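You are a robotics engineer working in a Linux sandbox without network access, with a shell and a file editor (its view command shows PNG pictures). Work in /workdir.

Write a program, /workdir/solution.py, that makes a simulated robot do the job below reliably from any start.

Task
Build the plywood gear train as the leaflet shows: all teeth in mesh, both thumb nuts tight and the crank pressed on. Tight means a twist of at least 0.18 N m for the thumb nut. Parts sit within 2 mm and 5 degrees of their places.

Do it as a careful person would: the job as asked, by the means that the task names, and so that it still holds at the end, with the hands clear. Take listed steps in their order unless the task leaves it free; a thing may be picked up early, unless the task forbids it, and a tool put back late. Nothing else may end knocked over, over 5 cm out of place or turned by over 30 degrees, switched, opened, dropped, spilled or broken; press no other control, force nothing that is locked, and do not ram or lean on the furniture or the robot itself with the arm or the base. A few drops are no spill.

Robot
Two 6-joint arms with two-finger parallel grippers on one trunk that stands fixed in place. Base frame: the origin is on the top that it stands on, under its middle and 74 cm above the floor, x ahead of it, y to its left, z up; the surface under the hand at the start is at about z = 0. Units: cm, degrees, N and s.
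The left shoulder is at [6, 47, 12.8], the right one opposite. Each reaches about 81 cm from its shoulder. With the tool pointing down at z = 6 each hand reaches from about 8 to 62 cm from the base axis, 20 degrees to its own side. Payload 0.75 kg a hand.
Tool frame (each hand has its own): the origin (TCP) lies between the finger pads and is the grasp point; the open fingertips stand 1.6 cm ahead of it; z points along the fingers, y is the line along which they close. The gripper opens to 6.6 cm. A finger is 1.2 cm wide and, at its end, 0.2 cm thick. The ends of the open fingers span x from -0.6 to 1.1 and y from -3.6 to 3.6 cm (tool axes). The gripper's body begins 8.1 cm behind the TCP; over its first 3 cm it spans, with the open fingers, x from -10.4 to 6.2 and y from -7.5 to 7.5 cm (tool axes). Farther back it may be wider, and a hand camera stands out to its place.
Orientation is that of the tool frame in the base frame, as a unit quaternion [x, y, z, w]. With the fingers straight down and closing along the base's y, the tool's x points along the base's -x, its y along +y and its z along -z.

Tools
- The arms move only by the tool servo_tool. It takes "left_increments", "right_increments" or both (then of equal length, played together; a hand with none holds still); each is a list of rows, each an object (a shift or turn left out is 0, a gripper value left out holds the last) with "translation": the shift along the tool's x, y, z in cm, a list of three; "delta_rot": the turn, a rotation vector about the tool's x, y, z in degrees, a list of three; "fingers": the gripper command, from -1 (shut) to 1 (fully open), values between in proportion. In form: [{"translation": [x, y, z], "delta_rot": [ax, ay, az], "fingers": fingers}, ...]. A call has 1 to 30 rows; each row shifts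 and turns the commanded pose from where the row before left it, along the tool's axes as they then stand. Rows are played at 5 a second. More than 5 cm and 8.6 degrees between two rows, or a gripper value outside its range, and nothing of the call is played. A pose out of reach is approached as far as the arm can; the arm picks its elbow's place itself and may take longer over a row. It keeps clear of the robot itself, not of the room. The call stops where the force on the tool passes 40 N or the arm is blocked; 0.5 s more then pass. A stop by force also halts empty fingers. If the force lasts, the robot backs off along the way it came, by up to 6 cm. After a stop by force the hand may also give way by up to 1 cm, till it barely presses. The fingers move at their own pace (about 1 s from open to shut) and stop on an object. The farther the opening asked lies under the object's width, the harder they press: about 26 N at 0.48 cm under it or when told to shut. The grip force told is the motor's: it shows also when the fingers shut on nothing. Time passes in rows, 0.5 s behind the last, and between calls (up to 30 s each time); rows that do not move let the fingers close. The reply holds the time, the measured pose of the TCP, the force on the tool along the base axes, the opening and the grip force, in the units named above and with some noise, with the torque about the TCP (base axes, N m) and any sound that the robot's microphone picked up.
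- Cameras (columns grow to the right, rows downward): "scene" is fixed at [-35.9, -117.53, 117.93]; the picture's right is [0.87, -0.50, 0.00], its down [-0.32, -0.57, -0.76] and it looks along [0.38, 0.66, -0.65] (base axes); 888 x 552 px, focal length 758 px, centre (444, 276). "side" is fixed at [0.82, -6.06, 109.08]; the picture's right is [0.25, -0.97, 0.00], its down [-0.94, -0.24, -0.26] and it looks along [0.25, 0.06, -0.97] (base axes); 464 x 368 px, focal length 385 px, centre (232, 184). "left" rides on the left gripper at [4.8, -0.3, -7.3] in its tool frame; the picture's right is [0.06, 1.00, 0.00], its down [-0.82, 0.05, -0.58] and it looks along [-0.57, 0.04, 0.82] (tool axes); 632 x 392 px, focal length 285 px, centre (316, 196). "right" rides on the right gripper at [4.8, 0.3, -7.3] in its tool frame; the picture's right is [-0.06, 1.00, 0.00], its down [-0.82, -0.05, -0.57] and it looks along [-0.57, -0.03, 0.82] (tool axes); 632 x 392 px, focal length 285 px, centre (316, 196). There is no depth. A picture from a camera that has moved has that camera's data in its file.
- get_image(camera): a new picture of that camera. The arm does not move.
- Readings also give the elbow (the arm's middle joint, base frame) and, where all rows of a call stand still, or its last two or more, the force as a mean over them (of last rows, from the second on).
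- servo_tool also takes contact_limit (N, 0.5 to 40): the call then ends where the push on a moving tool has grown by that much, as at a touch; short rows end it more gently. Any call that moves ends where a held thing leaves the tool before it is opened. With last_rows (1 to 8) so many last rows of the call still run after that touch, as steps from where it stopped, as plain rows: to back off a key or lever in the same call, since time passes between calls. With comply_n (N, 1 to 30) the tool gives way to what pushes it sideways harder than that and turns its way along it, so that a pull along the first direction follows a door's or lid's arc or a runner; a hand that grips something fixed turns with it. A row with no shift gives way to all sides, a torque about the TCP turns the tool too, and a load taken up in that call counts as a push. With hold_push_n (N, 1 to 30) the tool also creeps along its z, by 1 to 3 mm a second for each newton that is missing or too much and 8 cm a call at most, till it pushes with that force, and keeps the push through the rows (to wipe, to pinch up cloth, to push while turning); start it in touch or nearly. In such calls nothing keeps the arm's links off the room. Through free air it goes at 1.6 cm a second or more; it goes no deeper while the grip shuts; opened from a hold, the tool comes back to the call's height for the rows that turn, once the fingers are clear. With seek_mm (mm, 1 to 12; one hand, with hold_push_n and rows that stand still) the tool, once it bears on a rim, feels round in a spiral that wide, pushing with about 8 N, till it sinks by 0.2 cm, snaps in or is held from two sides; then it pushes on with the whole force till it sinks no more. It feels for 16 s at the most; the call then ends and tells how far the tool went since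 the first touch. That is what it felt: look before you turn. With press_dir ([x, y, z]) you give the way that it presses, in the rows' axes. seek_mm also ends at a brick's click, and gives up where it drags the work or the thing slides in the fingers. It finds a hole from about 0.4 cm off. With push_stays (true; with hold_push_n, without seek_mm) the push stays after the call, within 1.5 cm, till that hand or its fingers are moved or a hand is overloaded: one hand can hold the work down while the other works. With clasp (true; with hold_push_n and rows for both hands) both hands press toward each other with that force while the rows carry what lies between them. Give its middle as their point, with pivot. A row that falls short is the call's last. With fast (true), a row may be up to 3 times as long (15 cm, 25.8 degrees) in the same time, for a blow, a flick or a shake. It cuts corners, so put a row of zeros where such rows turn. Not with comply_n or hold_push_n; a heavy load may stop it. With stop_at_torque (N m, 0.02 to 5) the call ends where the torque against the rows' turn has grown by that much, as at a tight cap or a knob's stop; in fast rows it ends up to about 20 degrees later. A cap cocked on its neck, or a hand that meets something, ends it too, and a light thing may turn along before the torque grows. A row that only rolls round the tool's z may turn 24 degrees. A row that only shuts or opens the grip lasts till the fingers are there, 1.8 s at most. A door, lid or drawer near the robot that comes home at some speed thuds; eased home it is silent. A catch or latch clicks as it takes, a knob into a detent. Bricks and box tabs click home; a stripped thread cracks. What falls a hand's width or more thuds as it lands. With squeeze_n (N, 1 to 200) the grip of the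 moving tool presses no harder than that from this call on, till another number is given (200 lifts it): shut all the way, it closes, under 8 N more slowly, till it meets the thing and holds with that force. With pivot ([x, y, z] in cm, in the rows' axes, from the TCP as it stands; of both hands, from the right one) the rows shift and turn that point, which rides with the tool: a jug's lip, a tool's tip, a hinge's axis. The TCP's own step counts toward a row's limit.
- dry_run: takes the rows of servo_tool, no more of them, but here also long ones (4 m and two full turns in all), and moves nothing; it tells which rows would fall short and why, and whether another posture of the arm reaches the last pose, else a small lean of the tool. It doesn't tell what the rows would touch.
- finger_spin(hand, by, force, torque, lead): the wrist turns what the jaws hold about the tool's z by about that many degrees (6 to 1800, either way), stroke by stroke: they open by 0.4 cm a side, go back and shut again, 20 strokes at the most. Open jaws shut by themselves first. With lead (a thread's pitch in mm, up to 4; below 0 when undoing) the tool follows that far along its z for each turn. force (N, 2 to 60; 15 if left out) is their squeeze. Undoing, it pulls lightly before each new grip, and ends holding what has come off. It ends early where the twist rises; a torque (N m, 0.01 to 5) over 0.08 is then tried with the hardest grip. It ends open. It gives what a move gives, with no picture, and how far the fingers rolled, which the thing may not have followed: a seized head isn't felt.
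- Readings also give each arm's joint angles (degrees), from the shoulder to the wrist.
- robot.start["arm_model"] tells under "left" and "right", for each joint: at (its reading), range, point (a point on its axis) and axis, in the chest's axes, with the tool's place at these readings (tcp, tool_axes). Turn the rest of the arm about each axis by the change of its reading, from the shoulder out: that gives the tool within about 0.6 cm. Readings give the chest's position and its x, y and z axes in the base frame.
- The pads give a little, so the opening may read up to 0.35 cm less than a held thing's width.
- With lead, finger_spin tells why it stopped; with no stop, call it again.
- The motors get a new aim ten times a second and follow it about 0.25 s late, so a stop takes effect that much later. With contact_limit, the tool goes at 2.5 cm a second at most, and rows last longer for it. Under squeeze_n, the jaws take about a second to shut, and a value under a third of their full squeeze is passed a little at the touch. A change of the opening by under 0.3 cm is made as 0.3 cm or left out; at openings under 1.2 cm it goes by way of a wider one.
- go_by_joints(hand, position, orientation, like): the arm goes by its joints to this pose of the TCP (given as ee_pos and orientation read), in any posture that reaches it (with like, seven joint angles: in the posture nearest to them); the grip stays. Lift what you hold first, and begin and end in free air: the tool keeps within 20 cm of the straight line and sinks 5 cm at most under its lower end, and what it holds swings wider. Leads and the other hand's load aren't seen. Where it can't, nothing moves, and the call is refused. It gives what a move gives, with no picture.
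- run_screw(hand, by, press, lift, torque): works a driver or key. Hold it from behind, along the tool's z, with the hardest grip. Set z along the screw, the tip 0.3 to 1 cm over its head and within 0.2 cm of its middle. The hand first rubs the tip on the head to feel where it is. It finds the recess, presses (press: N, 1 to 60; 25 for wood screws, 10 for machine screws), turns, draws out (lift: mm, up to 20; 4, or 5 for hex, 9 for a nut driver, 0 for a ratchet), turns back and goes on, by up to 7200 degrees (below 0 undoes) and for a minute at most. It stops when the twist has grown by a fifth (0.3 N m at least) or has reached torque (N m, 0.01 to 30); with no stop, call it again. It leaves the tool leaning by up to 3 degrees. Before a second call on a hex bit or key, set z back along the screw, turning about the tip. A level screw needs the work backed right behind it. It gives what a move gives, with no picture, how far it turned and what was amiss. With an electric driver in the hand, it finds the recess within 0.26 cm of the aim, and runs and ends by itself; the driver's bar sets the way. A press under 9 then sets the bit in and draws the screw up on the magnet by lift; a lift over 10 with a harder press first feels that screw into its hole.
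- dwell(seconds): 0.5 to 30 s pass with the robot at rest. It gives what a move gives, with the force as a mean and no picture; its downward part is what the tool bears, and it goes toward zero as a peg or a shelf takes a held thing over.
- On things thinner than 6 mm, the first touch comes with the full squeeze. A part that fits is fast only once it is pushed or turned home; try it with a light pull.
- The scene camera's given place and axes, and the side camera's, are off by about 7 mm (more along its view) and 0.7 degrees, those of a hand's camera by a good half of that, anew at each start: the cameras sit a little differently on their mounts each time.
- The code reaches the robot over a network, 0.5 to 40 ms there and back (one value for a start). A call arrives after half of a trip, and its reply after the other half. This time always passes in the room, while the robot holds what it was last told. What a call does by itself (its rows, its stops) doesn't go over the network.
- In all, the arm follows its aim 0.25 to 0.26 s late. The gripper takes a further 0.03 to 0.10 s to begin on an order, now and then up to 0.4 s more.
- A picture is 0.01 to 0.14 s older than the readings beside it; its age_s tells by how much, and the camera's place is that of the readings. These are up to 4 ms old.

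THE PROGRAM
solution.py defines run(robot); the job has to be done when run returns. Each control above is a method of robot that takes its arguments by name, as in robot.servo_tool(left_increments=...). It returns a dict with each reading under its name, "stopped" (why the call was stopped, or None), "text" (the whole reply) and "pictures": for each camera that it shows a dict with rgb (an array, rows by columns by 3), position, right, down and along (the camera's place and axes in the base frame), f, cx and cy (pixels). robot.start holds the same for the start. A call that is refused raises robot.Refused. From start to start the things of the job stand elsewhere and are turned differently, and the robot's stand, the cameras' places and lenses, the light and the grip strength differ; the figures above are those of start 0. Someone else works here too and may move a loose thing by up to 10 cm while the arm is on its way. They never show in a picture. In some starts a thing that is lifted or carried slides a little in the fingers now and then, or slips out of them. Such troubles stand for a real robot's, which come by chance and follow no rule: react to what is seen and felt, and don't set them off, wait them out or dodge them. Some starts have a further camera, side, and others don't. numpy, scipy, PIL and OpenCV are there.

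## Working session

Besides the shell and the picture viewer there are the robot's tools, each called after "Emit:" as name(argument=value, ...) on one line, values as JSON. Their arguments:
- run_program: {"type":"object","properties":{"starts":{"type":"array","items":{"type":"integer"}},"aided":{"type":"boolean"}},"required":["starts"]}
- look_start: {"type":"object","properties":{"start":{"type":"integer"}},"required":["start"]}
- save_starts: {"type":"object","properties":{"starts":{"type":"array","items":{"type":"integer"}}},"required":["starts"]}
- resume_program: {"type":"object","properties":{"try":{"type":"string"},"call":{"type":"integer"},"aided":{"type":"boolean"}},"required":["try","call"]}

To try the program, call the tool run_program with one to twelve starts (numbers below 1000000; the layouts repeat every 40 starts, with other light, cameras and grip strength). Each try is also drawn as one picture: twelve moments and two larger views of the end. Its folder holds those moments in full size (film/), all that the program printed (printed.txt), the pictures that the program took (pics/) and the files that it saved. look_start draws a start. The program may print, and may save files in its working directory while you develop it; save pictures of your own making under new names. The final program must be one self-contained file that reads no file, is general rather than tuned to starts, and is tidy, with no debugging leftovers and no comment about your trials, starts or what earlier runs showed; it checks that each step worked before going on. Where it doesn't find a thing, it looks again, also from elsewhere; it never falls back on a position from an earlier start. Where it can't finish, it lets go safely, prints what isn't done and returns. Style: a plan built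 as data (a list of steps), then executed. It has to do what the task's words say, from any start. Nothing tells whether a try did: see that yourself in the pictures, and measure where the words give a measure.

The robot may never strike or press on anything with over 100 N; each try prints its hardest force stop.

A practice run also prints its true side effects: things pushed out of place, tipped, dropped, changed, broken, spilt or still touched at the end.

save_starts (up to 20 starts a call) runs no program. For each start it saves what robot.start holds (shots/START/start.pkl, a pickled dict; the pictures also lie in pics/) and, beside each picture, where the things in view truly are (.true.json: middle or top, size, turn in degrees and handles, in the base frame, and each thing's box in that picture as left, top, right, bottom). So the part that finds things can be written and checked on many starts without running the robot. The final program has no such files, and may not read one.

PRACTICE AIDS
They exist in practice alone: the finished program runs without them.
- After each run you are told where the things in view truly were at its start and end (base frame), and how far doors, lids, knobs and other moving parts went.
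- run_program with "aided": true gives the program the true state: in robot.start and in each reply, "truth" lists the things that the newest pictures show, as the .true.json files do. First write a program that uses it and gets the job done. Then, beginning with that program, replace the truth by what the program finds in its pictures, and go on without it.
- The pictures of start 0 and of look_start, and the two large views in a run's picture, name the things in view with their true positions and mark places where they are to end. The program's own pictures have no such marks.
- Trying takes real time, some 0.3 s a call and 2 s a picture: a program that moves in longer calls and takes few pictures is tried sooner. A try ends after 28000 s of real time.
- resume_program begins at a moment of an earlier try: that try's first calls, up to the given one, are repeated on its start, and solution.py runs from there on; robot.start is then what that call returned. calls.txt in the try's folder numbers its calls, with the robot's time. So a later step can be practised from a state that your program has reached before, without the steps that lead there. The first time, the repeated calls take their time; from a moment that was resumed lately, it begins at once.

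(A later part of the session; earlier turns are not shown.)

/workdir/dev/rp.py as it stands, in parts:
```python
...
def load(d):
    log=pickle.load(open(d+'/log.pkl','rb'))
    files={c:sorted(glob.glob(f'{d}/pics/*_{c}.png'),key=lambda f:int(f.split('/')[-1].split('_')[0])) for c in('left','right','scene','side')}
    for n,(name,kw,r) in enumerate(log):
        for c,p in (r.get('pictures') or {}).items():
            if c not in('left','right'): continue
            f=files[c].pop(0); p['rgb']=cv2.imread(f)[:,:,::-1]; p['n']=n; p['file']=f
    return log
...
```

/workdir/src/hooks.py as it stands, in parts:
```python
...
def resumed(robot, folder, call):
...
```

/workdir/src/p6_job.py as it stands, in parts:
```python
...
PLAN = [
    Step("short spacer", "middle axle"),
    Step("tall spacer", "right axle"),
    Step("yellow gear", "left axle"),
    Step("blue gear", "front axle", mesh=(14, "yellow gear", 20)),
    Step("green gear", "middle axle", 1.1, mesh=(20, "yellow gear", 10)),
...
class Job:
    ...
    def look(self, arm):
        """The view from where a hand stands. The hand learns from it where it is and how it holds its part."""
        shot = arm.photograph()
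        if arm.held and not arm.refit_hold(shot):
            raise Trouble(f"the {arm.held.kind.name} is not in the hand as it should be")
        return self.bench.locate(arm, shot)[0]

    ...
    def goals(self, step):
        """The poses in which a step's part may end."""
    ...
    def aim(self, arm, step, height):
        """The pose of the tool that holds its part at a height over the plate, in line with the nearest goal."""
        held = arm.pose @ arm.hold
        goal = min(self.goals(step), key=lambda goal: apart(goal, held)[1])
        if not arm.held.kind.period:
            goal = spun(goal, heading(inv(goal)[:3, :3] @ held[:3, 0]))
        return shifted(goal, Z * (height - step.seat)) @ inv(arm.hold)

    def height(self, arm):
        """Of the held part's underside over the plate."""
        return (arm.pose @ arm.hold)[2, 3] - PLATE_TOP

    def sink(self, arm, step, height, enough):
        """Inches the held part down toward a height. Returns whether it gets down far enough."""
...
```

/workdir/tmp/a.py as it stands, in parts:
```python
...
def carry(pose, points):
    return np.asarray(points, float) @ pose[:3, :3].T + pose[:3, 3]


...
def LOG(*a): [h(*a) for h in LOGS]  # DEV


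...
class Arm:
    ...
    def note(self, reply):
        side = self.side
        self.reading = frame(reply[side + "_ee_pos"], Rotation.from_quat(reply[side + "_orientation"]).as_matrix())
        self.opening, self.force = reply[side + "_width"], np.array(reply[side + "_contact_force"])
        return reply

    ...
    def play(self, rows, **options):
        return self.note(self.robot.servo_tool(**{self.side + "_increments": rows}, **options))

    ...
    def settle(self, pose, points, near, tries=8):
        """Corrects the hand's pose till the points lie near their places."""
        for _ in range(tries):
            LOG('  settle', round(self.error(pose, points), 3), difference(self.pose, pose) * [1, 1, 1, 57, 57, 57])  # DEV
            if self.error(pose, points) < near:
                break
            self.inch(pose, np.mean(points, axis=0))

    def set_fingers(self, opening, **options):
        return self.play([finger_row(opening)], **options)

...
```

```bash
cd /workdir; cat src/p6_job.py src/hooks.py src/build.py src/x_plan.py; cat dev/ov.py; ls dev runs
```

```text
from p5_ways import *

# ---------------------------------------------------------------- the job


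@dataclass
class Step:
    """Puts a part on a peg, its underside at a height above the plate."""
    part: str
    peg: str
    seat: float = 0.0
    tilts: tuple = (0, 10, 20, -12)  # of the hand that mounts it
    spin: float = None               # the way it faces on the plate, if that is given
    mesh: tuple = None               # its teeth, the gear that they engage, and that gear's teeth
    fasten: str = None

    def __str__(self):
        return f"{self.part} on the {self.peg}"


PLAN = [
    Step("short spacer", "middle axle"),
    Step("tall spacer", "right axle"),
    Step("yellow gear", "left axle"),
    Step("blue gear", "front axle", mesh=(14, "yellow gear", 20)),
    Step("green gear", "middle axle", 1.1, mesh=(20, "yellow gear", 10)),
    Step("red gear", "right axle", 2.2, mesh=(18, "green gear", 10)),
    Step("pillar", "left stud"),
    Step("pillar", "right stud"),
    Step("bridge", "both studs", 4.1, tilts=(0, 10, 20, 30), spin=0),
    Step("thumb nut", "left stud", 4.7, tilts=(0,), fasten="screw"),
    Step("thumb nut", "right stud", 4.7, tilts=(0,), fasten="screw"),
    Step("crank", "shaft", 3.05, tilts=(0,), spin=-90, fasten="press"),
]

# Where the left hand looks from, as x, y, yaw and tilt; the right hand mirrors it.
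LOOKOUTS = [(28, 48, -85, 0), (29, 35, -85, 0), (28, 22, -80, 0), (24, 9, -80, 0), (12, 24, 0, -12)]
MORE_LOOKOUTS = [(44, 42, 0, 8), (44, 22, 0, 8), (32, 16, 0, 0), (20, 12, 0, 0), (14, 6, -80, 0), (4, 22, -70, 0),
                 (24, 40, 0, -12)]
PARKING = (28, 47, 0, 0)


class Job:
    def __init__(self, robot):
        self.robot, self.bench = robot, Bench()
        self.arms = [Arm(robot, side) for side in ("left", "right")]
        self.out = list(self.arms)  # the arms that are not parked

    # ------------------------------------------------------------ getting about

    def station(self, arm, stop, height):
        x, y, yaw, tilt = stop
        return frame((x, y * arm.sign, height), attitude(yaw * arm.sign, tilt))

    def park(self, arm):
        arm.move(*way_to(arm, self.station(arm, PARKING, 22), self.bench.obstacles()))
        self.out.remove(arm)

    def travel(self, arm, goal, **options):
        for other in [other for other in self.out if other is not arm]:
            self.park(other)
        self.out = [arm]
        arm.move(*way_to(arm, goal, self.bench.obstacles()), **options)

    def look(self, arm):
        """The view from where a hand stands. The hand learns from it where it is and how it holds its part."""
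        shot = arm.photograph()
        if arm.held and not arm.refit_hold(shot):
            raise Trouble(f"the {arm.held.kind.name} is not in the hand as it should be")
        return self.bench.locate(arm, shot)[0]

    # ------------------------------------------------------------ finding things

    def tour(self, arm, stops):
        for stop in stops:
            self.travel(arm, self.station(arm, stop, 26), opening=FULL_OPENING)
            yield arm.photograph()

    def survey(self):
        bench, shots = self.bench, {}
        for arm in self.arms[::-1]:
            shots[arm] = list(self.tour(arm, LOOKOUTS))
            arm.calibrate(shots[arm])
        bench.find_plate(shots)
        if bench.plate is None:
            for arm in self.arms:
                shots[arm] += self.tour(arm, MORE_LOOKOUTS[2:5])
            bench.find_plate(shots)
        if bench.plate is None:
            raise Trouble("the plate was not found")
        views = [bench.locate(arm, shot)[0] for arm in self.arms for shot in shots[arm]]
        bench.find_leaflet(views)
        for view in views:
            bench.register(view)
        self.search(MORE_LOOKOUTS)
        LOG('survey', bench.plate[:2, 3], [(p.kind.name, p.pose[:3, 3].round(1).tolist(), round(float(p.trust), 2)) for p in bench.loose])  # DEV

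    def search(self, stops):
        """Looks from one place after another for as long as a part is missing."""
        for arm in sorted(self.arms, key=lambda arm: arm not in self.out):
            for stop in stops:
                if not self.bench.missing():
                    return
                LOG('search', [k.name for k in self.bench.missing()])  # DEV
                self.travel(arm, self.station(arm, stop, 26), opening=FULL_OPENING)
                self.bench.register(self.look(arm))

    def lose(self, arm, part):
        """Forgets where a part lay and looks for it, first from above that place."""
        bench = self.bench
        bench.loose = [other for other in bench.loose if other is not part]
        for other in bench.loose:
            other.trust = min(other.trust, 0.4)
        above = shifted(arm.pose, Z * (22 - arm.pose[2, 3]))
        if Posture(arm.shoulder, above).possible:
            self.travel(arm, above, opening=FULL_OPENING)
        bench.register(self.look(arm))
        self.search(LOOKOUTS + MORE_LOOKOUTS)

    # ------------------------------------------------------------ taking and setting down

    def take(self, transfer):
        """Takes a part up, unless it no longer lies as was planned for."""
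        arm, part, bench = transfer.arm, transfer.part, self.bench
        width, opening = span_of(part)
        planned = part.pose
        self.travel(arm, backed(transfer.grip(bench.obstacles(part))[1], BACK_OFF), opening=opening)
        for back in (BACK_OFF, 0):
            if not bench.refit(self.look(arm), part):
                arm.move(backed(arm.pose, BACK_OFF - back))
                self.lose(arm, part)
                return False
            cost, tool = transfer.grip(bench.obstacles(part))
            if not np.isfinite(cost) or apart(planned, part.pose)[0] > 2:
                arm.move(backed(arm.pose, BACK_OFF - back))
                return False
            if back:
                arm.move(backed(tool, 4), tool, step=1.5)
        arm.settle(tool, [FINGERTIP], 0.12, 4)
        arm.set_fingers(0)
        LOG('  closed', arm.opening, width)  # DEV
        if abs(arm.opening - width + 0.15) > 0.5:
            arm.set_fingers(opening)
            arm.move(backed(arm.pose, BACK_OFF))
            raise Trouble(f"the hand did not get hold of the {part.kind.name}")
        hold = inv(arm.pose) @ (levelled(part.pose) if part.upright else part.pose)
        arm.held, arm.hold = part, shifted(hold, -Y * (hold[1, 3] if part.upright else 0))
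        bench.loose.remove(part)
        arm.shift(2 * Z)
        return True

    def let_go(self, arm):
        part = arm.held
        arm.set_fingers(min(arm.opening + 1.5, FULL_OPENING))
        part.pose, arm.held = arm.pose @ arm.hold, None
        return part

    def choose(self, arm, goals):
        """The goal to which a hand brings its part most easily."""
        cost, k = cheapest(arm, [goal @ inv(arm.hold) for goal in goals], min(arm.opening + 1.5, FULL_OPENING),
                           self.bench.obstacles(), [carry(arm.hold, arm.held.kind.points)])
        if not np.isfinite(cost):
            raise Trouble(f"the {arm.side} hand cannot get there with the {arm.held.kind.name}")
        return goals[k]

    def set_down(self, arm, goals):
        goal = self.choose(arm, goals)
        self.travel(arm, shifted(goal, 2.5 * Z) @ inv(arm.hold))
        self.look(arm)
        lowest = carry(goal, arm.held.kind.points)[:, 2].min()
        arm.move(shifted(goal, -Z * (lowest + 0.05)) @ inv(arm.hold), step=0.8)
        part = self.let_go(arm)
        if part.upright:
            part.pose = levelled(shifted(part.pose, -Z * part.pose[2, 3]))
        self.bench.loose.append(part)
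        arm.move(backed(arm.pose, BACK_OFF), step=2)

    # ------------------------------------------------------------ mounting

    def goals(self, step):
        """The poses in which a step's part may end."""
        seat = self.bench.plate @ frame((*PEGS[step.peg][:2], step.seat))
        if step.spin is not None:
            return [spun(seat, step.spin)]
        if not step.mesh:
            return [spun(seat, spin) for spin in range(0, 360, 12)]
        teeth, name, other_teeth = step.mesh
        other = inv(seat) @ next(part.pose for part in self.bench.mounted if part.kind.name == name)
        towards = heading(other[:3, 3])
        phase = (towards + 180 - heading(other[:3, 0])) * other_teeth / 360
        return [spun(seat, towards + (k + phase - 0.5) * 360 / teeth) for k in range(teeth)]

    def aim(self, arm, step, height):
        """The pose of the tool that holds its part at a height over the plate, in line with the nearest goal."""
        held = arm.pose @ arm.hold
        goal = min(self.goals(step), key=lambda goal: apart(goal, held)[1])
        if not arm.held.kind.period:
            goal = spun(goal, heading(inv(goal)[:3, :3] @ held[:3, 0]))
        return shifted(goal, Z * (height - step.seat)) @ inv(arm.hold)

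    def height(self, arm):
        """Of the held part's underside over the plate."""
        return (arm.pose @ arm.hold)[2, 3] - PLATE_TOP

    def sink(self, arm, step, height, enough):
        """Inches the held part down toward a height. Returns whether it gets down far enough."""
        for _ in range(3):
            arm.inch(self.aim(arm, step, max(height, self.height(arm) - 0.6)), arm.hold[:3, 3])
            LOG('  sink', round(self.height(arm) - enough, 2), (arm.pose @ arm.hold)[:2, 3] - self.goals(step)[0][:2, 3], arm.force)  # DEV
            if self.height(arm) < enough:
                return True
        return False

    def thread(self, arm, step):
        """Gets the held part onto the tip of its peg."""
        tip = PEGS[step.peg][2]
        for attempt in range(5):
            self.look(arm)
            arm.settle(self.aim(arm, step, tip + 0.25), carry(arm.hold, arm.held.kind.points), 0.07, 5)
            if self.sink(arm, step, tip - 0.8, tip - 0.5):
                return
            if attempt:
                self.look(arm)
                reply = arm.play([{}] * 3, hold_push_n=6, seek_mm=3, press_dir=list(-arm.pose[2, :3]))
                arm.aim = arm.reading
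                LOG('  seek', round(self.height(arm) - tip, 2), (arm.pose @ arm.hold)[:2, 3] - self.goals(step)[0][:2, 3], reply['text'][:400])  # DEV
                self.look(arm)
                if self.height(arm) < tip - 0.5:
                    return
            arm.move(self.aim(arm, step, tip + 0.7), step=0.5)
        raise Trouble(f"the {step.part} does not go onto the {step.peg}")

    def lower(self, arm, step):
        """Lowers the held part along its peg to its seat."""
        for attempt in range(5):
            arm.move(self.aim(arm, step, step.seat + (1.0 if step.mesh else 0.3)), step=0.6)
            if step.mesh:
                self.look(arm)
                arm.settle(self.aim(arm, step, step.seat + 0.95), carry(arm.hold, arm.held.kind.points), 0.08, 3)
            if self.sink(arm, step, step.seat - 0.15, step.seat + 0.2):
                return
        raise Trouble(f"the {step.part} does not go down")

    def screw(self, arm, step):
        tip = PEGS[step.peg][2]
        self.look(arm)
        arm.settle(self.aim(arm, step, tip + 0.25), carry(arm.hold, arm.held.kind.points), 0.07, 5)
        self.sink(arm, step, tip - 0.8, tip - 0.7)
        self.look(arm)
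        for _ in range(4):
            reply = arm.note(self.robot.finger_spin(hand=arm.side, by=1080, torque=0.25, lead=1.0))
            arm.aim = arm.reading
            LOG('  spin', round(self.height(arm) - tip, 2), reply['text'][:600])  # DEV
            arm.photograph()

    def press(self, arm, step):
        tip = PEGS[step.peg][2]
        self.look(arm)
        arm.settle(self.aim(arm, step, tip + 0.25), carry(arm.hold, arm.held.kind.points), 0.07, 5)
        self.sink(arm, step, tip - 0.8, tip - 0.7)
        self.look(arm)
        for force in (10, 20, 30):
            reply = arm.play([{}] * 8, hold_push_n=force)
            arm.aim = arm.reading
            LOG('  press', round(self.height(arm) - step.seat, 2), reply['text'][:600])  # DEV
            self.look(arm)

    def mount(self, arm, step):
        goal, tip = self.choose(arm, self.goals(step)), PEGS[step.peg][2]
        self.travel(arm, shifted(goal, Z * (tip + 2.2 - step.seat)) @ inv(arm.hold))
        self.look(arm)
        arm.move(self.aim(arm, step, tip + 0.6), step=0.6)
        if step.fasten:
            getattr(self, step.fasten)(arm, step)
        else:
            self.thread(arm, step)
            self.lower(arm, step)
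        part = self.let_go(arm)
        part.pose = min(self.goals(step), key=lambda goal: apart(goal, part.pose)[1])
        self.bench.mounted.append(part)
        arm.shift(Z * (tip + 1 - step.seat), step=1.5)
        self.look(arm)

    def perform(self, step):
        bench, kind = self.bench, KINDS[step.part]
        for _ in range(8):
            goals = self.goals(step)
            plans = [plan_transfer(self.arms, part, goals, step.tilts, bench.obstacles(part))
                     for part in sorted([part for part in bench.loose if part.kind is kind],
                                        key=lambda part: -part.pose[1, 3])[:1]]
            if not any(plans):
                raise Trouble(f"no way was found to bring the {step.part}")
            transfer = plans[0]
            LOG('transfer', step, transfer.arm.side, transfer.tilt, round(transfer.cost, 1), transfer.goals is goals)  # DEV
            if not self.take(transfer):
                continue
            if transfer.goals is goals:
                return self.mount(transfer.arm, step)
            self.set_down(transfer.arm, transfer.goals)
        raise Trouble(f"the {step.part} could not be brought")


def run(robot):
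    job = Job(robot)
    try:
        job.survey()
        for step in PLAN:
            job.perform(step)
    except Trouble as trouble:
        print("Not done:", trouble)
# DEV hooks
import pickle as _pickle, time as _time, traceback as _tb
_plain_run = run
class _Logged:
    def __init__(s, robot):
        s.r, s.start, s.Refused, s.log = robot, robot.start, robot.Refused, [('start', {}, _strip(robot.start))]
        s.t, s.ov, s.lines = 0, {}, []
    def __getattr__(s, name):
        def call(**kw):
            try: reply = getattr(s.r, name)(**kw)
            except s.r.Refused as e:
                s.log.append((name, kw, {'refused': str(e)})); LOG('REFUSED', name, e); raise
            s.log.append((name, kw, _strip(reply))); s.t = reply.get('time_s', s.t)
            if reply.get('stopped'): LOG('STOPPED', name, reply['stopped'])
            return reply
        return call
def _strip(reply):
    return {k: ({c: {a: b for a, b in p.items() if a != 'rgb'} for c, p in v.items()} if k == 'pictures' else v) for k, v in reply.items()}
def _log(*a):
    _ROBOT.lines.append(f'[{len(_ROBOT.log) - 1} {_ROBOT.t:.0f}s] ' + ' '.join(str(x) for x in a))
def _mark(tag, view, fit, kind):
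    if tag not in ('sight', 'plate0') and hasattr(fit, 'debug'):
        _ROBOT.ov.setdefault(len(_ROBOT.log) - 1, []).append((tag, np.float32(fit.debug[0]), fit.debug[1]))
def run(robot):
    global _ROBOT
    np.set_printoptions(precision=2, suppress=True, linewidth=200)
    _ROBOT = _Logged(robot); LOGS[:] = [_log]; HOOK[:] = [_mark]
    try: _plain_run(_ROBOT)
    except Exception: LOG(_tb.format_exc()); print(_tb.format_exc()[-400:])
    finally:
        LOG('END cpu', round(_time.process_time()))
        _pickle.dump(_ROBOT.log, open('log.pkl', 'wb')); _pickle.dump(_ROBOT.ov, open('ov.pkl', 'wb'))
        open('dbg.txt', 'w').write('\n'.join(_ROBOT.lines) + '\n')
_states = {}
def _dump(job, label):
    P = lambda p: (p.kind.name, p.pose, p.trust)
    b = job.bench
    _states[len(_ROBOT.log) - 1 + _BASE[0]] = _pickle.dumps(dict(label=label, plate=b.plate, leaflet=b.leaflet, rest=b.rest, loose=[P(p) for p in b.loose], mounted=[P(p) for p in b.mounted],
        out=[a.side for a in job.out], arms=[dict(mis=dict(a.misreading.__dict__), mount=a.mount, white=a.white, aim=a.aim, hold=a.hold, held=a.held and P(a.held)) for a in job.arms]))
    _pickle.dump(_states, open('states.pkl', 'wb')); LOG('STATE', len(_ROBOT.log) - 1 + _BASE[0], label)
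_BASE = [0]
def _wrap(name):
    plain = getattr(Job, name)
    def method(job, *a):
        if job.bench.plate is not None: _dump(job, f'{name} {a[-1]}')
        return plain(job, *a)
    setattr(Job, name, method)
for _n in ('perform', 'mount', 'screw', 'press'):
    if hasattr(Job, _n): _wrap(_n)
def resumed(robot, folder, call):
    s = _pickle.loads(_pickle.load(open(f'/workdir/runs/{folder}/states.pkl', 'rb'))[call]); _BASE[0] = call
    robot.start = {**robot.dwell(seconds=0.5), 'pictures': _pickle.load(open('/workdir/shots/0/start.pkl', 'rb'))['pictures']}
    job = Job(robot); b = job.bench; P = lambda p: Part(KINDS[p[0]], *p[1:])
    b.plate, b.leaflet, b.rest, b.loose, b.mounted = s['plate'], s['leaflet'], s['rest'], [P(p) for p in s['loose']], [P(p) for p in s['mounted']]
    job.out = [a for a in job.arms if a.side in s['out']]
    for a, d in zip(job.arms, s['arms']):
        a.misreading.__dict__.update(d['mis']); a.mount, a.white, a.aim, a.hold, a.held = d['mount'], d['white'], d['aim'], d['hold'], d['held'] and P(d['held'])
    return job
import sys,re
args=sys.argv[1:]; final='final' in args
files=[a for a in args if a.endswith('.py')]
import glob,os
os.chdir('/workdir/src')
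base=sorted(f for f in glob.glob('p[0-8]_*.py'))
out=[]
for f in base+files+([] if final else ['hooks.py']):
    t=open(f).read()
    t=re.sub(r'^from p\d_\w+ import \*\n\n?','',t,flags=re.M)
    if final: t=''.join(l for l in t.splitlines(True) if '# DEV' not in l)
    out.append(t.strip('\n'))
open('/workdir/solution.py','w').write('\n\n\n'.join(out)+'\n')
print(sum(t.count('\n') for t in out),'lines')
PLAN[:] = PLAN[6:11]
"""ov.py RUN call call ... [--crop] : pictures with the fits drawn in"""
from rp import *
d=sys.argv[1]; d=d if '/' in d else '/workdir/runs/'+d
log=load(d); ov=pickle.load(open(d+'/ov.pkl','rb')); args=sys.argv[2:]
opt={a.split('=')[0]:eval(a.split('=')[1]) for a in args if '=' in a}
ns=[n for a in args if '=' not in a for n in (range(int(a.split('-')[0]),int(a.split('-')[1])+1) if '-' in a else [int(a)]) if n<len(log) and log[n][0]=='get_image']
s=opt.get('s',1); x,y,w,h=opt.get('crop',(0,0,632,392)); ims=[]
for n in ns:
    p=list(log[n][2]['pictures'].values())[0]; im=cv2.resize(np.ascontiguousarray(p['rgb'][:,:,::-1]),None,fx=s,fy=s,interpolation=cv2.INTER_CUBIC)
    for tag,px,hit in ov.get(n,[]) if opt.get('d',1) else []:
        for q,k in zip(px,hit): cv2.circle(im,tuple(np.round(((q+.5)*s-.5)*8).astype(int)),7,((255,255,0) if tag=='locate' else (0,255,0)) if k else (255,0,255),-1,cv2.LINE_AA,3)
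    ims.append(im[int(y*s):int((y+h)*s),int(x*s):int((x+w)*s)])
cv2.imwrite('/workdir/tmp/m.png',montage(ims,opt.get('c',max(1,int(1600//(w*s)))),1,ns))
dev:
a1.py
a2.py
a3.py
a4.py
b1.py
c1.pkl
c1.py
c2.py
c3.py
cal.py
cal2.py
d1.py
dbg.py
e1.py
e2.py
fing.pkl
fing.py
fr1.py
fr2.py
fr3.py
geo.py
kin.py
layouts.pkl
mod.py
mont.py
ov.py
pl1.py
pl2.py
rp.py
s1.py
s2.py
vis.py

runs:
003_start1
004_start0
005_start0
006_start0
006_start2
006_start8
007_start0
007_start1
007_start10
007_start11
007_start2
007_start3
007_start4
007_start5
007_start6
007_start7
007_start8
007_start9
008_start0
008_start1
009_start0
010_start0
010_start1
011_start0
011_start1
012_start15
012_start8
013_start18
```

View /workdir/start0/pics/000_scene.png

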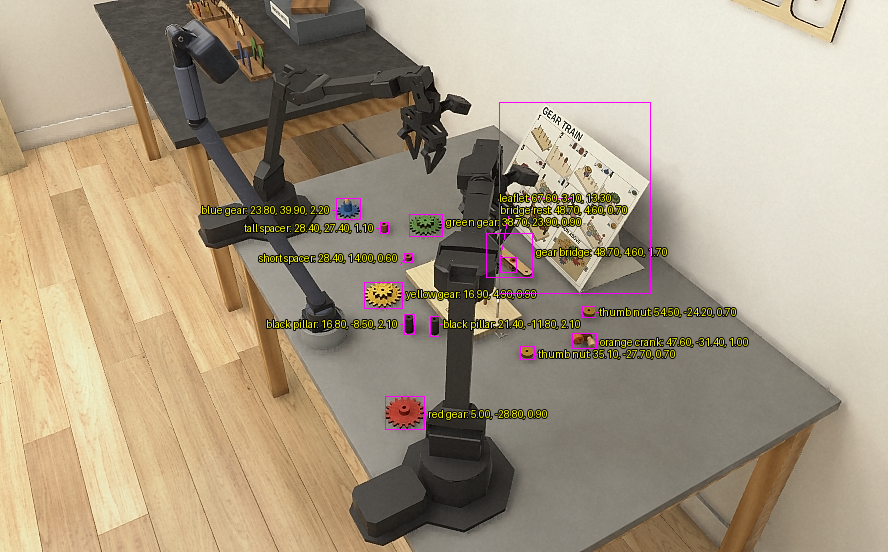

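```bash
cd /workdir; sed -n '/STATE 141/,$p' runs/013_start18/dbg.txt | cut -c1-700; ls runs/013_start18 runs/013_start18/film; tail -20 runs/013_start18/calls.txt | cut -c1-250
```

```text
[141 216s] STATE 141 perform thumb nut on the left stud
[141 216s] transfer thumb nut on the left stud right 0 3.6 False
[143 221s]   refit 81 0.84 [-0.21 -0.    0.21  0.16 -0.47 12.5 ] [ 45.72 -27.94  -0.02]
[145 223s]   refit 75 0.78 [-0.07  0.01  0.05 -0.44  0.26  0.65] [ 45.65 -27.93   0.02]
[145 223s]   settle 0.204 [-0.18  0.   -0.13 -0.18  0.57 -0.66]
[146 225s]   settle 0.311 [-0.27 -0.08 -0.22 -0.3   0.74  0.13]
[147 226s]   settle 0.132 [-0.13 -0.02 -0.02 -0.05 -0.04  0.15]
[148 228s]   settle 0.076 [-0.01  0.05  0.18  0.01 -0.14  0.15]
[149 229s]   closed 2.69 2.7
[152 234s]   hold 69 0.8 [-0.29 -0.02  0.26  0.12 -3.23  0.28] [0.04 0.02 0.05 0.79 0.91 1.97]
[155 238s] transfer thumb nut on the left stud left 0 1.5 True
[158 248s]   locate 178 0.96 [-0.1  -0.05 -0.07 -0.12  0.05 -0.75] [0.04 0.04 0.06 0.12 0.14 0.13] [0.   0.17]
[158 248s]   refit 85 0.89 [ 0.04 -0.12 -0.12 -0.72 -1.49 -1.16] [20.23 -0.03 -0.12]
[160 250s]   refit 62 0.65 [-0.01  0.06  0.11  0.88  0.78  1.65] [20.21  0.04 -0.01]
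[160 250s]   settle 0.236 [ 0.16  0.13 -0.3   0.34  0.1  -1.37]
[161 253s]   settle 0.173 [ 0.14  0.08 -0.22  0.11  0.19  0.22]
[162 254s]   settle 0.221 [ 0.12  0.18 -0.11  0.21  0.14  0.26]
[163 255s]   settle 0.149 [ 0.14  0.05  0.02 -0.08  0.02  0.38]
[165 257s]   closed 2.64 2.7
[166 258s] STATE 166 mount thumb nut on the left stud
[168 261s]   hold 51 0.61 [-0.1  -0.    0.19 -0.09 -0.76  0.83] [0.04 0.02 0.04 0.83 1.36 1.91]
[168 261s]   locate 165 0.89 [-0.06  0.02 -0.04 -0.04 -0.09  0.08] [0.03 0.03 0.03 0.17 0.15 0.08] [0.   0.   0.39]
[169 262s] STATE 169 screw thumb nut on the left stud
[170 262s]   hold 56 0.67 [-0.   -0.   -0.01  0.07 -1.24 -0.06] [0.04 0.02 0.05 0.8  1.09 1.98]
[170 262s]   locate 186 0.94 [-0.04 -0.05 -0.01  0.06 -0.25  0.1 ] [0.03 0.02 0.03 0.15 0.13 0.07] [ 0.    0.   -0.08]
[170 262s]   settle 0.327 [-0.26 -0.19  0.07 -0.84 -0.7  -0.23]
[171 264s]   settle 0.463 [-0.21 -0.4  -0.21 -0.11  0.09 -0.04]
[172 265s]   settle 0.344 [-0.13 -0.29 -0.3  -0.25  0.04 -0.24]
[173 267s]   settle 0.164 [-0.06 -0.14  0.05 -0.25  0.04 -0.13]
[174 268s]   settle 0.136 [-0.1  -0.08 -0.09 -0.1   0.1  -0.14]
[176 271s]   sink 0.56 [ 0.03 -0.21] [  7.  -12.5   1.3]
[177 272s]   sink 0.12 [ 0.03 -0.14] [  9.1 -16.6   2.7]
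[178 275s]   sink 0.11 [ 0.03 -0.14] [-6.7 10.3  5.1]
[179 275s]   hold 55 0.65 [-0.02  0.01 -0.   -0.17 -1.37  0.14] [0.04 0.02 0.05 0.79 1.09 1.96]
[179 275s]   locate 155 0.93 [-0.05  0.    0.04  0.22 -0.15  0.13] [0.02 0.02 0.03 0.21 0.13 0.09] [0.   0.   0.11]
[180 313s] STOPPED finger_spin the arm has no room for the strokes
[180 313s]   spin -0.7 time_s: 313.2
left_ee_pos: [34.92, 1.58, 8.92]
left_orientation: [0.899, -0.437, -0.038, -0.001]
left_contact_force: [-6.7, 11.2, -0.6]
left_moment: [-0.2, -0.01, 0.08]
left_width: 2.69
left_grip_force: 12.5
left_joint angles: [56.7, 44.3, 0.0, 48.2, 2.1, 91.4, -175.2]
left_elbow: [19.81, 25.91, 30.12]
right_ee_pos: [27.69, -47.37, 21.21]
right_orientation: [-0.013, 1.0, -0.012, -0.015]
right_contact_force: [1.2, -0.5, -0.4]
right_moment: [-0.01, -0.04, -0.04]
right_width: 4.2
right_grip_force: 0.0
right_joint angles: [0.4, -25.8, 0.0, 118.1, -1.5, 89.4, -1.2]
right_elbow: [-1.67, -47.01, 42.4
[182 347s] STOPPED finger_spin the arm has no room for the strokes
[182 347s]   spin -1.22 time_s: 347.0
left_ee_pos: [34.86, 1.68, 8.4]
left_orientation: [0.898, -0.439, -0.039, -0.006]
left_contact_force: [-4.5, 9.3, -0.2]
left_moment: [-0.05, -0.12, 0.05]
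left_width: 2.69
left_grip_force: 16.0
left_joint angles: [56.9, 44.3, 0.0, 49.1, 1.7, 90.7, -175.3]
left_elbow: [19.81, 25.91, 30.12]
right_ee_pos: [27.68, -47.38, 21.22]
right_orientation: [-0.013, 1.0, -0.012, -0.015]
right_contact_force: [0.0, 0.4, 0.4]
right_moment: [-0.02, 0.02, -0.02]
right_width: 4.2
right_grip_force: 0.1
right_joint angles: [0.3, -25.8, 0.0, 118.1, -1.5, 89.4, -1.2]
right_elbow: [-1.67, -47.01, 42.4]
ch
[184 371s] STOPPED finger_spin the arm has no room for the strokes
[184 371s]   spin -1.19 time_s: 370.8
left_ee_pos: [34.82, 1.72, 8.43]
left_orientation: [0.897, -0.441, -0.037, -0.013]
left_contact_force: [8.9, -12.4, 6.8]
left_moment: [0.1, 0.2, 0.05]
left_width: 2.69
left_grip_force: 12.4
left_joint angles: [57.2, 44.4, 0.0, 49.0, 0.9, 91.0, -175.2]
left_elbow: [19.68, 25.8, 30.12]
right_ee_pos: [27.68, -47.38, 21.22]
right_orientation: [-0.014, 1.0, -0.012, -0.014]
right_contact_force: [0.3, 0.1, 0.2]
right_moment: [-0.02, -0.01, -0.02]
right_width: 4.2
right_grip_force: 0.1
right_joint angles: [0.3, -25.9, 0.0, 118.1, -1.5, 89.4, -1.2]
right_elbow: [-1.67, -47.01, 42.4]
chest
[186 395s] STOPPED finger_spin the arm has no room for the strokes
[186 395s]   spin -1.06 time_s: 394.9
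left_ee_pos: [34.75, 1.82, 8.55]
left_orientation: [0.896, -0.442, -0.037, -0.019]
left_contact_force: [-6.0, 10.4, -0.2]
left_moment: [-0.2, -0.02, 0.04]
left_width: 2.69
left_grip_force: 12.8
left_joint angles: [57.4, 44.4, 0.0, 48.6, 0.3, 91.7, -175.2]
left_elbow: [19.6, 25.7, 29.99]
right_ee_pos: [27.68, -47.38, 21.23]
right_orientation: [-0.014, 1.0, -0.012, -0.014]
right_contact_force: [0.2, -0.5, -0.4]
right_moment: [-0.03, -0.01, -0.03]
right_width: 4.2
right_grip_force: 0.1
right_joint angles: [0.3, -25.9, 0.0, 118.1, -1.5, 89.4, -1.3]
right_elbow: [-1.67, -47.01, 42.4]

[190 398s]   locate 138 0.65 [ 0.23 -0.34 -0.12  0.46  0.73 -0.69] [0.01 0.03 0.03 0.21 0.11 0.09] [-0.   -0.   -1.19 -0.67]
[190 398s] STATE 190 perform thumb nut on the right stud
[190 398s] transfer thumb nut on the right stud right 0 3.9 True
[194 409s]   refit 0 0.0 [0. 0. 0. 0. 0. 0.] [ 40.72 -37.27  -0.25]
[197 412s] search ['crank']
[199 416s]   locate 554 0.58 [ 0.16 -0.01  0.06 -0.03  0.44 -0.06] [0.11 0.08 0.12 0.13 0.2  0.09] [-0.   -0.   -0.    0.15  0.23]
[199 416s] transfer thumb nut on the right stud right 0 4.6 True
[201 420s]   refit 81 0.84 [-0.15  0.22  0.25  0.53 -0.03 13.34] [ 48.51 -40.39   0.04]
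[203 423s]   refit 70 0.76 [-0.01 -0.02  0.05 -0.    0.46 13.57] [ 48.5  -40.4    0.09]
[203 423s]   settle 0.358 [  0.12   0.04  -0.31  -0.44   0.37 -73.2 ]
[209 457s]   settle 1.742 [ -0.5    2.19   0.25 -11.27  -9.79 -25.09]
[214 484s]   settle 2.723 [ -1.09   3.06   0.3  -11.9   -9.51 -23.56]
[216 496s] STOPPED servo_tool stopped in row 25 (right hand): the force on the tool passed its limit at 40 N (the readings are from after the stop); the commanded pose is now the measured one
[216 496s] END cpu 37
runs/013_start18:
calls.txt
dbg.txt
film
film.png
log.pkl
ov.pkl
pics
printed.txt
solution.py
states.pkl

runs/013_start18/film:
00_0s.png
01_24s.png
02_53s.png
03_78s.png
04_101s.png
05_122s.png
06_162s.png
07_191s.png
08_235s.png
09_347s.png
10_416s.png
11_496s.png
197 412.4 s get_image
198 416.2 s servo_tool
199 416.2 s get_image
200 420.0 s servo_tool
201 420.0 s get_image
202 423.0 s servo_tool
203 423.1 s get_image
204 429.8 s servo_tool
205 436.4 s servo_tool
206 442.9 s servo_tool
207 449.4 s servo_tool
208 456.0 s servo_tool
209 456.7 s servo_tool
210 463.3 s servo_tool
211 469.9 s servo_tool
212 476.6 s servo_tool
213 483.1 s servo_tool
214 484.0 s servo_tool
215 490.6 s servo_tool
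216 496.1 s servo_tool
```

```bash
cd /workdir; python -c "
import pickle
log=pickle.load(open('runs/013_start18/log.pkl','rb'))
for n in (178,180,182,184,186):
    r=log[n][2]
    print(n,log[n][1] if n>178 else '', [ (k,r[k]) for k in r if k not in('text','pictures') and not k.startswith(('right','chest'))]); print(r['text'][r['text'].find('chest axes'):][:900]);print()
"; cat runs/013_start18/printed.txt | tail -30
```

```text
178  [('stopped', None), ('time_s', 274.9), ('left_ee_pos', [35.13, 1.35, 9.03]), ('left_orientation', [0.411, 0.911, -0.006, -0.023]), ('left_contact_force', [-6.7, 10.3, 5.1]), ('left_moment', [-0.09, -0.14, 0.01]), ('left_width', 2.64), ('left_grip_force', 33.4), ('left_joint angles', [56.7, 43.1, 0.0, 50.0, 2.0, 88.8, 8.0]), ('left_elbow', [19.58, 26.19, 30.59]), ("left joints allow a turn about the tool's z of", [180.0, -160.0])]
chest axes: [[1.0, 0.0, 0.0001], [0.0, 1.0, 0.0], [-0.0001, 0.0, 1.0]]

180 {'hand': 'left', 'by': 1080, 'torque': 0.25, 'lead': 1.0} [('stopped', 'the arm has no room for the strokes'), ('time_s', 313.2), ('left_ee_pos', [34.92, 1.58, 8.92]), ('left_orientation', [0.899, -0.437, -0.038, -0.001]), ('left_contact_force', [-6.7, 11.2, -0.6]), ('left_moment', [-0.2, -0.01, 0.08]), ('left_width', 2.69), ('left_grip_force', 12.5), ('left_joint angles', [56.7, 44.3, 0.0, 48.2, 2.1, 91.4, -175.2]), ('left_elbow', [19.81, 25.91, 30.12]), ('fingers rolled', 195.0), ('strokes', 5)]
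chest axes: [[1.0, 0.0, 0.0], [0.0, 1.0, 0.0], [0.0, 0.0, 1.0]]
fingers rolled: 195.0
strokes: 5
stopped: the arm has no room for the strokes

182 {'hand': 'left', 'by': 1080, 'torque': 0.25, 'lead': 1.0} [('stopped', 'the arm has no room for the strokes'), ('time_s', 347.0), ('left_ee_pos', [34.86, 1.68, 8.4]), ('left_orientation', [0.898, -0.439, -0.039, -0.006]), ('left_contact_force', [-4.5, 9.3, -0.2]), ('left_moment', [-0.05, -0.12, 0.05]), ('left_width', 2.69), ('left_grip_force', 16.0), ('left_joint angles', [56.9, 44.3, 0.0, 49.1, 1.7, 90.7, -175.3]), ('left_elbow', [19.81, 25.91, 30.12]), ('fingers rolled', 3.0), ('strokes', 3)]
chest axes: [[1.0, 0.0, 0.0], [0.0, 1.0, 0.0], [0.0, 0.0, 1.0]]
fingers rolled: 3.0
strokes: 3
stopped: the arm has no room for the strokes

184 {'hand': 'left', 'by': 1080, 'torque': 0.25, 'lead': 1.0} [('stopped', 'the arm has no room for the strokes'), ('time_s', 370.8), ('left_ee_pos', [34.82, 1.72, 8.43]), ('left_orientation', [0.897, -0.441, -0.037, -0.013]), ('left_contact_force', [8.9, -12.4, 6.8]), ('left_moment', [0.1, 0.2, 0.05]), ('left_width', 2.69), ('left_grip_force', 12.4), ('left_joint angles', [57.2, 44.4, 0.0, 49.0, 0.9, 91.0, -175.2]), ('left_elbow', [19.68, 25.8, 30.12]), ('fingers rolled', 3.0), ('strokes', 3)]
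chest axes: [[1.0, 0.0, 0.0001], [0.0, 1.0, 0.0], [-0.0001, 0.0, 1.0]]
fingers rolled: 3.0
strokes: 3
stopped: the arm has no room for the strokes

186 {'hand': 'left', 'by': 1080, 'torque': 0.25, 'lead': 1.0} [('stopped', 'the arm has no room for the strokes'), ('time_s', 394.9), ('left_ee_pos', [34.75, 1.82, 8.55]), ('left_orientation', [0.896, -0.442, -0.037, -0.019]), ('left_contact_force', [-6.0, 10.4, -0.2]), ('left_moment', [-0.2, -0.02, 0.04]), ('left_width', 2.69), ('left_grip_force', 12.8), ('left_joint angles', [57.4, 44.4, 0.0, 48.6, 0.3, 91.7, -175.2]), ('left_elbow', [19.6, 25.7, 29.99]), ('fingers rolled', 3.0), ('strokes', 3)]
chest axes: [[1.0, 0.0, 0.0], [0.0, 1.0, 0.0], [0.0, 0.0, 1.0]]
fingers rolled: 3.0
strokes: 3
stopped: the arm has no room for the strokes

Not done: the right arm was stopped: stopped in row 25 (right hand): the force on the tool passed its limit at 40 N (the readings are from after the stop); the commanded pose is now the measured one
```

```bash
cd /workdir/dev; python ov.py 013_start18 179 181 183 185 187 190 d=0 c=3 s=0.8
```

```text
(no output)
```

View /workdir/tmp/m.png

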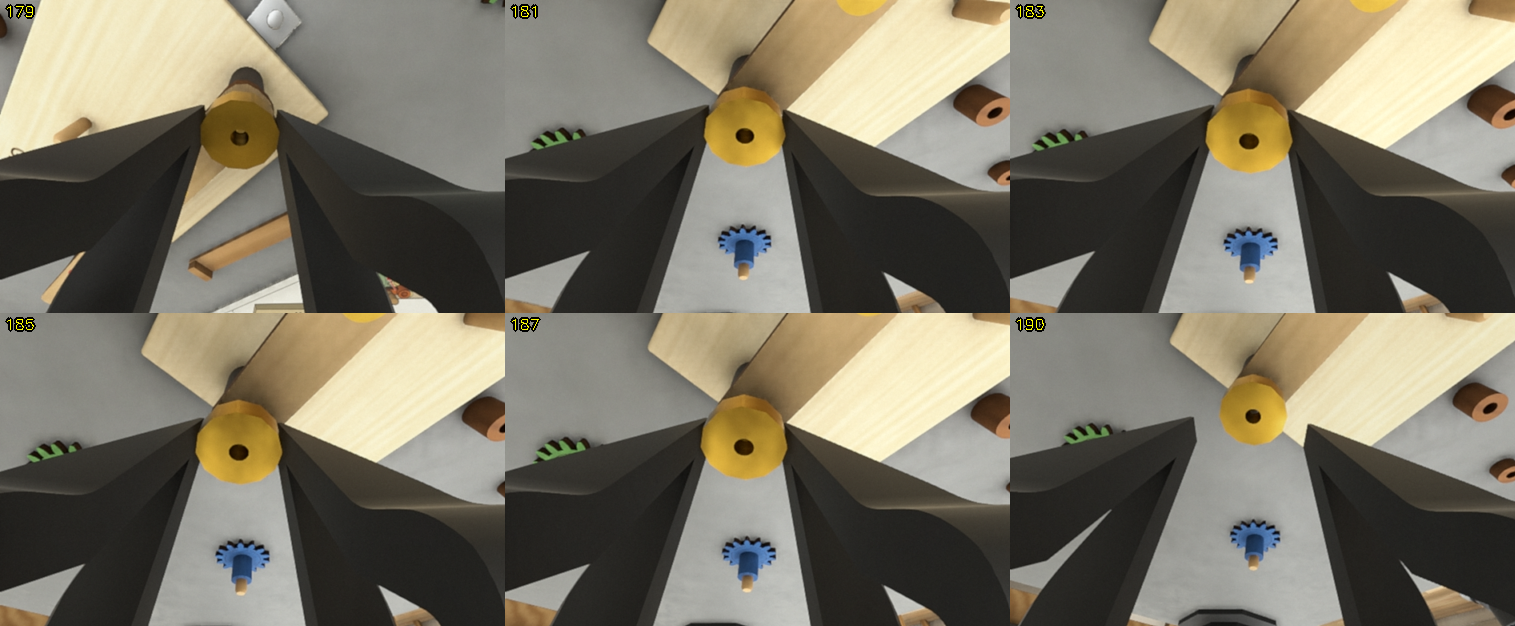

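```bash
cd /workdir; python -c "
import json;d=json.load(open('shots/0/pics/000_side.true.json'));print(json.dumps(d)[:900])"; ls shots/0/pics
cat > src/x_scr.py <<'E'
def run(robot):
    job = resumed(robot, '013_start18', 169); arm = job.arms[0]; step = PLAN[9]; tip = 5.7
    def tell(tag, r):
        nut = [t for t in r.get('truth', []) if 'nut' in str(t)]
        LOG(tag, round(job.height(arm) - tip, 2), (arm.pose)[:2, 3] - job.goals(step)[0][:2, 3], 'q7', r['left_joint angles'][6], 'F', r['left_contact_force'], 'M', r['left_moment'], r['left_width'], r['left_grip_force'], r['stopped'], r.get('fingers rolled'), r.get('strokes'))
    def pic():
        r = robot.get_image(camera='left'); LOG('truth', [t for t in r.get('truth', []) if 'nut' in str(t)])
    job.look(arm)
    arm.settle(job.aim(arm, step, tip + 0.25), carry(arm.hold, arm.held.kind.points), 0.07, 5)
    job.sink(arm, step, tip - 0.8, tip - 0.7)
    pic()
    def roll(deg, **o):
        n = int(abs(deg) / 23.9) + 1
        return arm.play([{'delta_rot': [0, 0, deg / n]}] * n, **o)
    tell('roll', roll(150, stop_at_torque=0.15))
    for k in range(3):
        tell('open', arm.set_fingers(3.7))
        tell('back', roll(-300))
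        pic()
        tell('shut', arm.set_fingers(0))
        tell('roll', roll(300, stop_at_torque=0.15))
    tell('open', arm.set_fingers(3.7))
    tell('back', roll(-240))
    pic()
    tell('spin', arm.note(robot.finger_spin(hand='left', by=360, torque=0.25, lead=1.0)))
    pic()
E
python src/build.py x_scr.py
```

```text
{"time_s": 0.0, "things": [{"name": "short spacer", "centre": [28.4, 14.0, 0.6], "size": [2.0, 2.0, 1.1], "yaw": 21.0, "tilt": 0, "foot_top_z": [0.0, 1.1], "box": [186, 172, 194, 180]}, {"name": "tall spacer", "centre": [28.4, 27.4, 1.1], "size": [2.0, 2.0, 2.2], "yaw": -133.0, "tilt": 0, "foot_top_z": [0.0, 2.2], "box": [142, 160, 151, 168]}, {"name": "black pillar", "centre": [21.4, -11.8, 2.1], "size": [2.0, 2.0, 4.1], "yaw": -52.0, "tilt": 0, "foot_top_z": [0.0, 4.1], "box": [266, 215, 275, 224]}, {"name": "black pillar", "centre": [16.8, -8.5, 2.1], "size": [2.0, 2.0, 4.1], "yaw": -48.0, "tilt": 0, "foot_top_z": [0.0, 4.1], "box": [251, 228, 259, 237]}, {"name": "blue gear", "centre": [23.8, 39.9, 2.2], "size": [6.3, 6.2, 4.3], "yaw": 75.0, "tilt": 0, "foot_top_z": [0.0, 4.3], "box": [92, 159, 113, 180]}, {"name": "yellow gear", "centre": [16.9, 4.9, 0.9], "size": [8.7, 8.7, 1.8], "
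000_left.json
000_left.png
000_left.true.json
000_right.json
000_right.png
000_right.true.json
000_scene.json
000_scene.png
000_scene.true.json
000_side.json
000_side.png
000_side.true.json
1590 lines
```

Emit:
resume_program(try="013_start18", call=169, aided=true)

```text
start 18: the program ran to its end; ended at 340 s after 32 calls; force stops 0; side effects: gear nut is still touched; picture: runs/014_start18/film.png
truly, at the start (base frame, cm): short spacer middle [12.6, -6.2, 0.6], turned 52.0 degrees; tall spacer middle [21.9, -6.9, 1.1], turned -150.0 degrees; black pillar middle [27.7, -56.8, 2.1], turned -34.0 degrees; black pillar middle [41.1, -46.9, 2.1], turned 65.0 degrees; blue gear middle [22.8, 17.1, 2.2], turned -98.0 degrees; yellow gear middle [50.6, 29.7, 0.9], turned 8.0 degrees; green gear middle [39.9, 17.1, 0.9], turned 62.0 degrees; red gear middle [22.1, -32.3, 0.9], turned 60.0 degrees; gear bridge middle [46.8, -11.4, 1.7], turned -99.0 degrees; thumb nut middle [40.4, -37.3, 0.7], turned 126.0 degrees; thumb nut middle [45.6, -28.0, 0.7], turned -68.0 degrees; orange crank middle [26.4, -47.5, 1.0], turned -90.0 degrees; bridge rest middle [46.8, -11.4, 0.7], turned -99.0 degrees; leaflet middle [64.0, -18.2, 13.3], turned -94.0 degrees
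truly, at the end (base frame, cm): short spacer middle [12.6, -6.2, 0.6], turned 52.0 degrees; tall spacer middle [21.9, -6.9, 1.1], turned -150.0 degrees; black pillar middle [35.0, -21.3, 3.9], turned -32.0 degrees; black pillar middle [35.0, 1.2, 3.9], turned 114.0 degrees; blue gear middle [22.8, 17.1, 2.2], turned -98.0 degrees; yellow gear middle [50.6, 29.7, 0.9], turned 8.0 degrees; green gear middle [39.9, 17.1, 0.9], turned 62.0 degrees; red gear middle [22.1, -32.3, 0.9], turned 60.0 degrees; gear bridge middle [35.0, -9.9, 6.2], turned -90.0 degrees; thumb nut middle [40.4, -37.3, 0.7], turned 126.0 degrees; thumb nut middle [35.0, 1.2, 7.4], turned 72.0 degrees; orange crank middle [26.4, -47.5, 1.0], turned -90.0 degrees; bridge rest middle [46.9, -11.4, 0.7], turned -99.0 degrees; leaflet middle [64.0, -18.2, 13.3], turned -94.0 degrees
```

```bash
cd /workdir; cat runs/014_start18/dbg.txt | grep -v settle | python -c "
import sys,re
for l in sys.stdin:
    if 'truth' in l: print(l[:12], re.findall(r\"'centre': (\[[^]]*\]).*?'yaw': ([-\d.]+), 'tilt': (\d+)\", l))
    else: print(l[:330].rstrip())"
```

```text
[2 263s]   hold 58 0.69 [ 0.   -0.   -0.02  0.08 -1.13  0.14] [0.04 0.02 0.04 0.8  1.1  1.97]
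[2 263s]   locate 184 0.93 [-0.03 -0.03 -0.    0.01 -0.18  0.09] [0.03 0.02 0.03 0.15 0.13 0.07] [ 0.    0.   -0.09]
[8 272s]   sink 0.52 [ 0.07 -0.22] [  9.6 -15.8   2.5]
[9 273s]   sink 0.14 [ 0.07 -0.18] [ 10.6 -16.8   2.2]
[10 274s]   sink 0.14 [ 0.07 -0.17] [ 1.9 -3.6 -5.1]
[11 274s] tr [('[40.4, -37.3, 0.7]', '126.0', '0'), ('[35.0, 1.2, 7.7]', '-69.0', '0')]
[12 276s] roll -0.57 [-0.18  0.11] q7 -141.2 F [-0.3, -1.0, -1.4] M [-0.01, -0.05, 0.09] 2.66 32.4 None None None
[13 277s] open -0.56 [-0.17  0.16] q7 -141.6 F [-4.3, 5.9, -3.0] M [-0.14, -0.02, 0.09] 3.65 0.1 None None None
[14 280s] back -0.49 [-0.12 -0.01] q7 157.3 F [-4.3, 6.9, -2.1] M [-0.03, -0.06, -0.06] 3.65 0.0 None None None
[15 280s] tr [('[40.4, -37.3, 0.7]', '126.0', '0'), ('[35.0, 1.2, 7.7]', '141.0', '0')]
[16 281s] shut -0.42 [-0.05  0.05] q7 157.8 F [0.6, -1.7, -0.8] M [0.11, -0.2, -0.12] 2.69 32.9 None None None
[17 285s] roll -0.46 [-0.08  0.09] q7 -141.2 F [3.5, -3.6, 0.6] M [0.18, 0.05, 0.09] 2.69 32.5 None None None
[18 287s] open -0.45 [-0.08  0.13] q7 -141.6 F [-4.0, 5.6, -1.5] M [-0.16, -0.03, 0.01] 3.7 0.1 None None None
[19 290s] back -0.43 [-0.08 -0.  ] q7 157.2 F [-4.8, 6.5, -2.2] M [-0.03, -0.09, -0.02] 3.7 0.0 None None None
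[20 290s] tr [('[40.4, -37.3, 0.7]', '126.0', '0'), ('[35.0, 1.2, 7.6]', '-159.0', '0')]
[21 291s] shut -0.44 [-0.04  0.01] q7 157.6 F [-0.4, 0.8, -0.5] M [0.01, 0.06, -0.12] 2.66 33.0 None None None
[22 295s] roll -0.47 [-0.01  0.07] q7 -141.2 F [5.2, -8.9, 1.2] M [0.18, -0.05, 0.09] 2.66 32.7 None None None
[23 296s] open -0.47 [-0.01  0.1 ] q7 -141.4 F [-2.9, 4.8, -2.0] M [-0.15, -0.03, -0.09] 3.67 0.0 None None None
[24 299s] back -0.38 [-0.02 -0.06] q7 157.2 F [3.5, -5.0, 1.8] M [0.07, 0.08, -0.08] 3.67 0.1 None None None
[25 299s] tr [('[40.4, -37.3, 0.7]', '126.0', '0'), ('[35.0, 1.2, 7.6]', '-98.0', '0')]
[26 300s] shut -0.37 [-0.03 -0.03] q7 157.9 F [-6.5, 10.4, -0.7] M [-0.19, -0.05, -0.08] 2.66 32.8 None None None
[27 305s] roll -0.49 [-0.02  0.06] q7 -141.4 F [6.6, -11.7, 3.6] M [0.27, 0.09, 0.14] 2.66 32.8 None None None
[28 306s] open -0.49 [-0.02  0.1 ] q7 -141.7 F [-3.6, 6.5, -1.0] M [-0.16, 0.02, 0.0] 3.65 0.1 None None None
[29 309s] back -0.46 [-0.03 -0.03] q7 97.3 F [1.8, -2.8, -0.8] M [-0.08, -0.11, -0.07] 3.65 0.0 None None None
[30 309s] tr [('[40.4, -37.3, 0.7]', '126.0', '0'), ('[35.0, 1.2, 7.5]', '-38.0', '0')]
[31 340s] STOPPED finger_spin the arm has no room for the strokes
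[31 340s] spin -0.59 [0.02 0.  ] q7 -175.2 F [0.2, 0.2, -0.4] M [-0.14, 0.08, 0.06] 2.71 12.7 the arm has no room for the strokes 253.0 5
[32 340s] tr [('[40.4, -37.3, 0.7]', '126.0', '0'), ('[35.0, 1.2, 7.4]', '72.0', '0')]
[32 340s] END cpu 2
```

```bash
cd /workdir
cat > dev/dbg_show.py <<'E'
import sys,re
for l in open(f'/workdir/runs/{sys.argv[1]}/dbg.txt'):
    if 'settle' in l: continue
    if 'truth' in l: print(l[:12], re.findall(r"'centre': (\[[^]]*\]).*?'yaw': ([-\d.]+), 'tilt': (\d+)", l))
    else: print(l[:260].rstrip())
E
cat > src/x_scr.py <<'E'
def run(robot):
    job = resumed(robot, '013_start18', 169); arm = job.arms[0]; step = PLAN[9]; tip = 5.7
    def tell(tag, r):
        LOG(tag, round(job.height(arm) - tip, 2), 'q7', r['left_joint angles'][6], 'F', r['left_contact_force'], 'M', r['left_moment'], r['left_width'], r['stopped'], [k for k in r if not k.startswith(('left', 'right', 'chest', 'text', 'pict', 'stopp', 'time', 'truth'))])
        return r
    def pic():
        r = robot.get_image(camera='left'); LOG('truth', [t for t in r.get('truth', []) if 'nut' in str(t)])
    def roll(deg, per=23.9, **o):
        n = int(abs(deg) / per) + 1
        return arm.play([{'delta_rot': [0, 0, deg / n]}] * n, **o)
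    tell('back', roll(-60))
    for k in range(4):
        tell('shut', arm.set_fingers(0))
        r = tell('roll', roll(300, 10.1, stop_at_torque=0.12))
        if r['stopped']: break
        tell('open', arm.set_fingers(3.7))
        tell('back', roll(-300))
    pic()
    for k in range(30):
        r = tell('more', arm.play([{'delta_rot': [0, 0, 1 if k < 12 else 2]}] * 2))
        if 'crack' in r['text']: LOG(r['text'][-300:]); break
        if k % 6 == 5: pic()
    pic()
E
python src/build.py x_scr.py
```

```text
1587 lines
```

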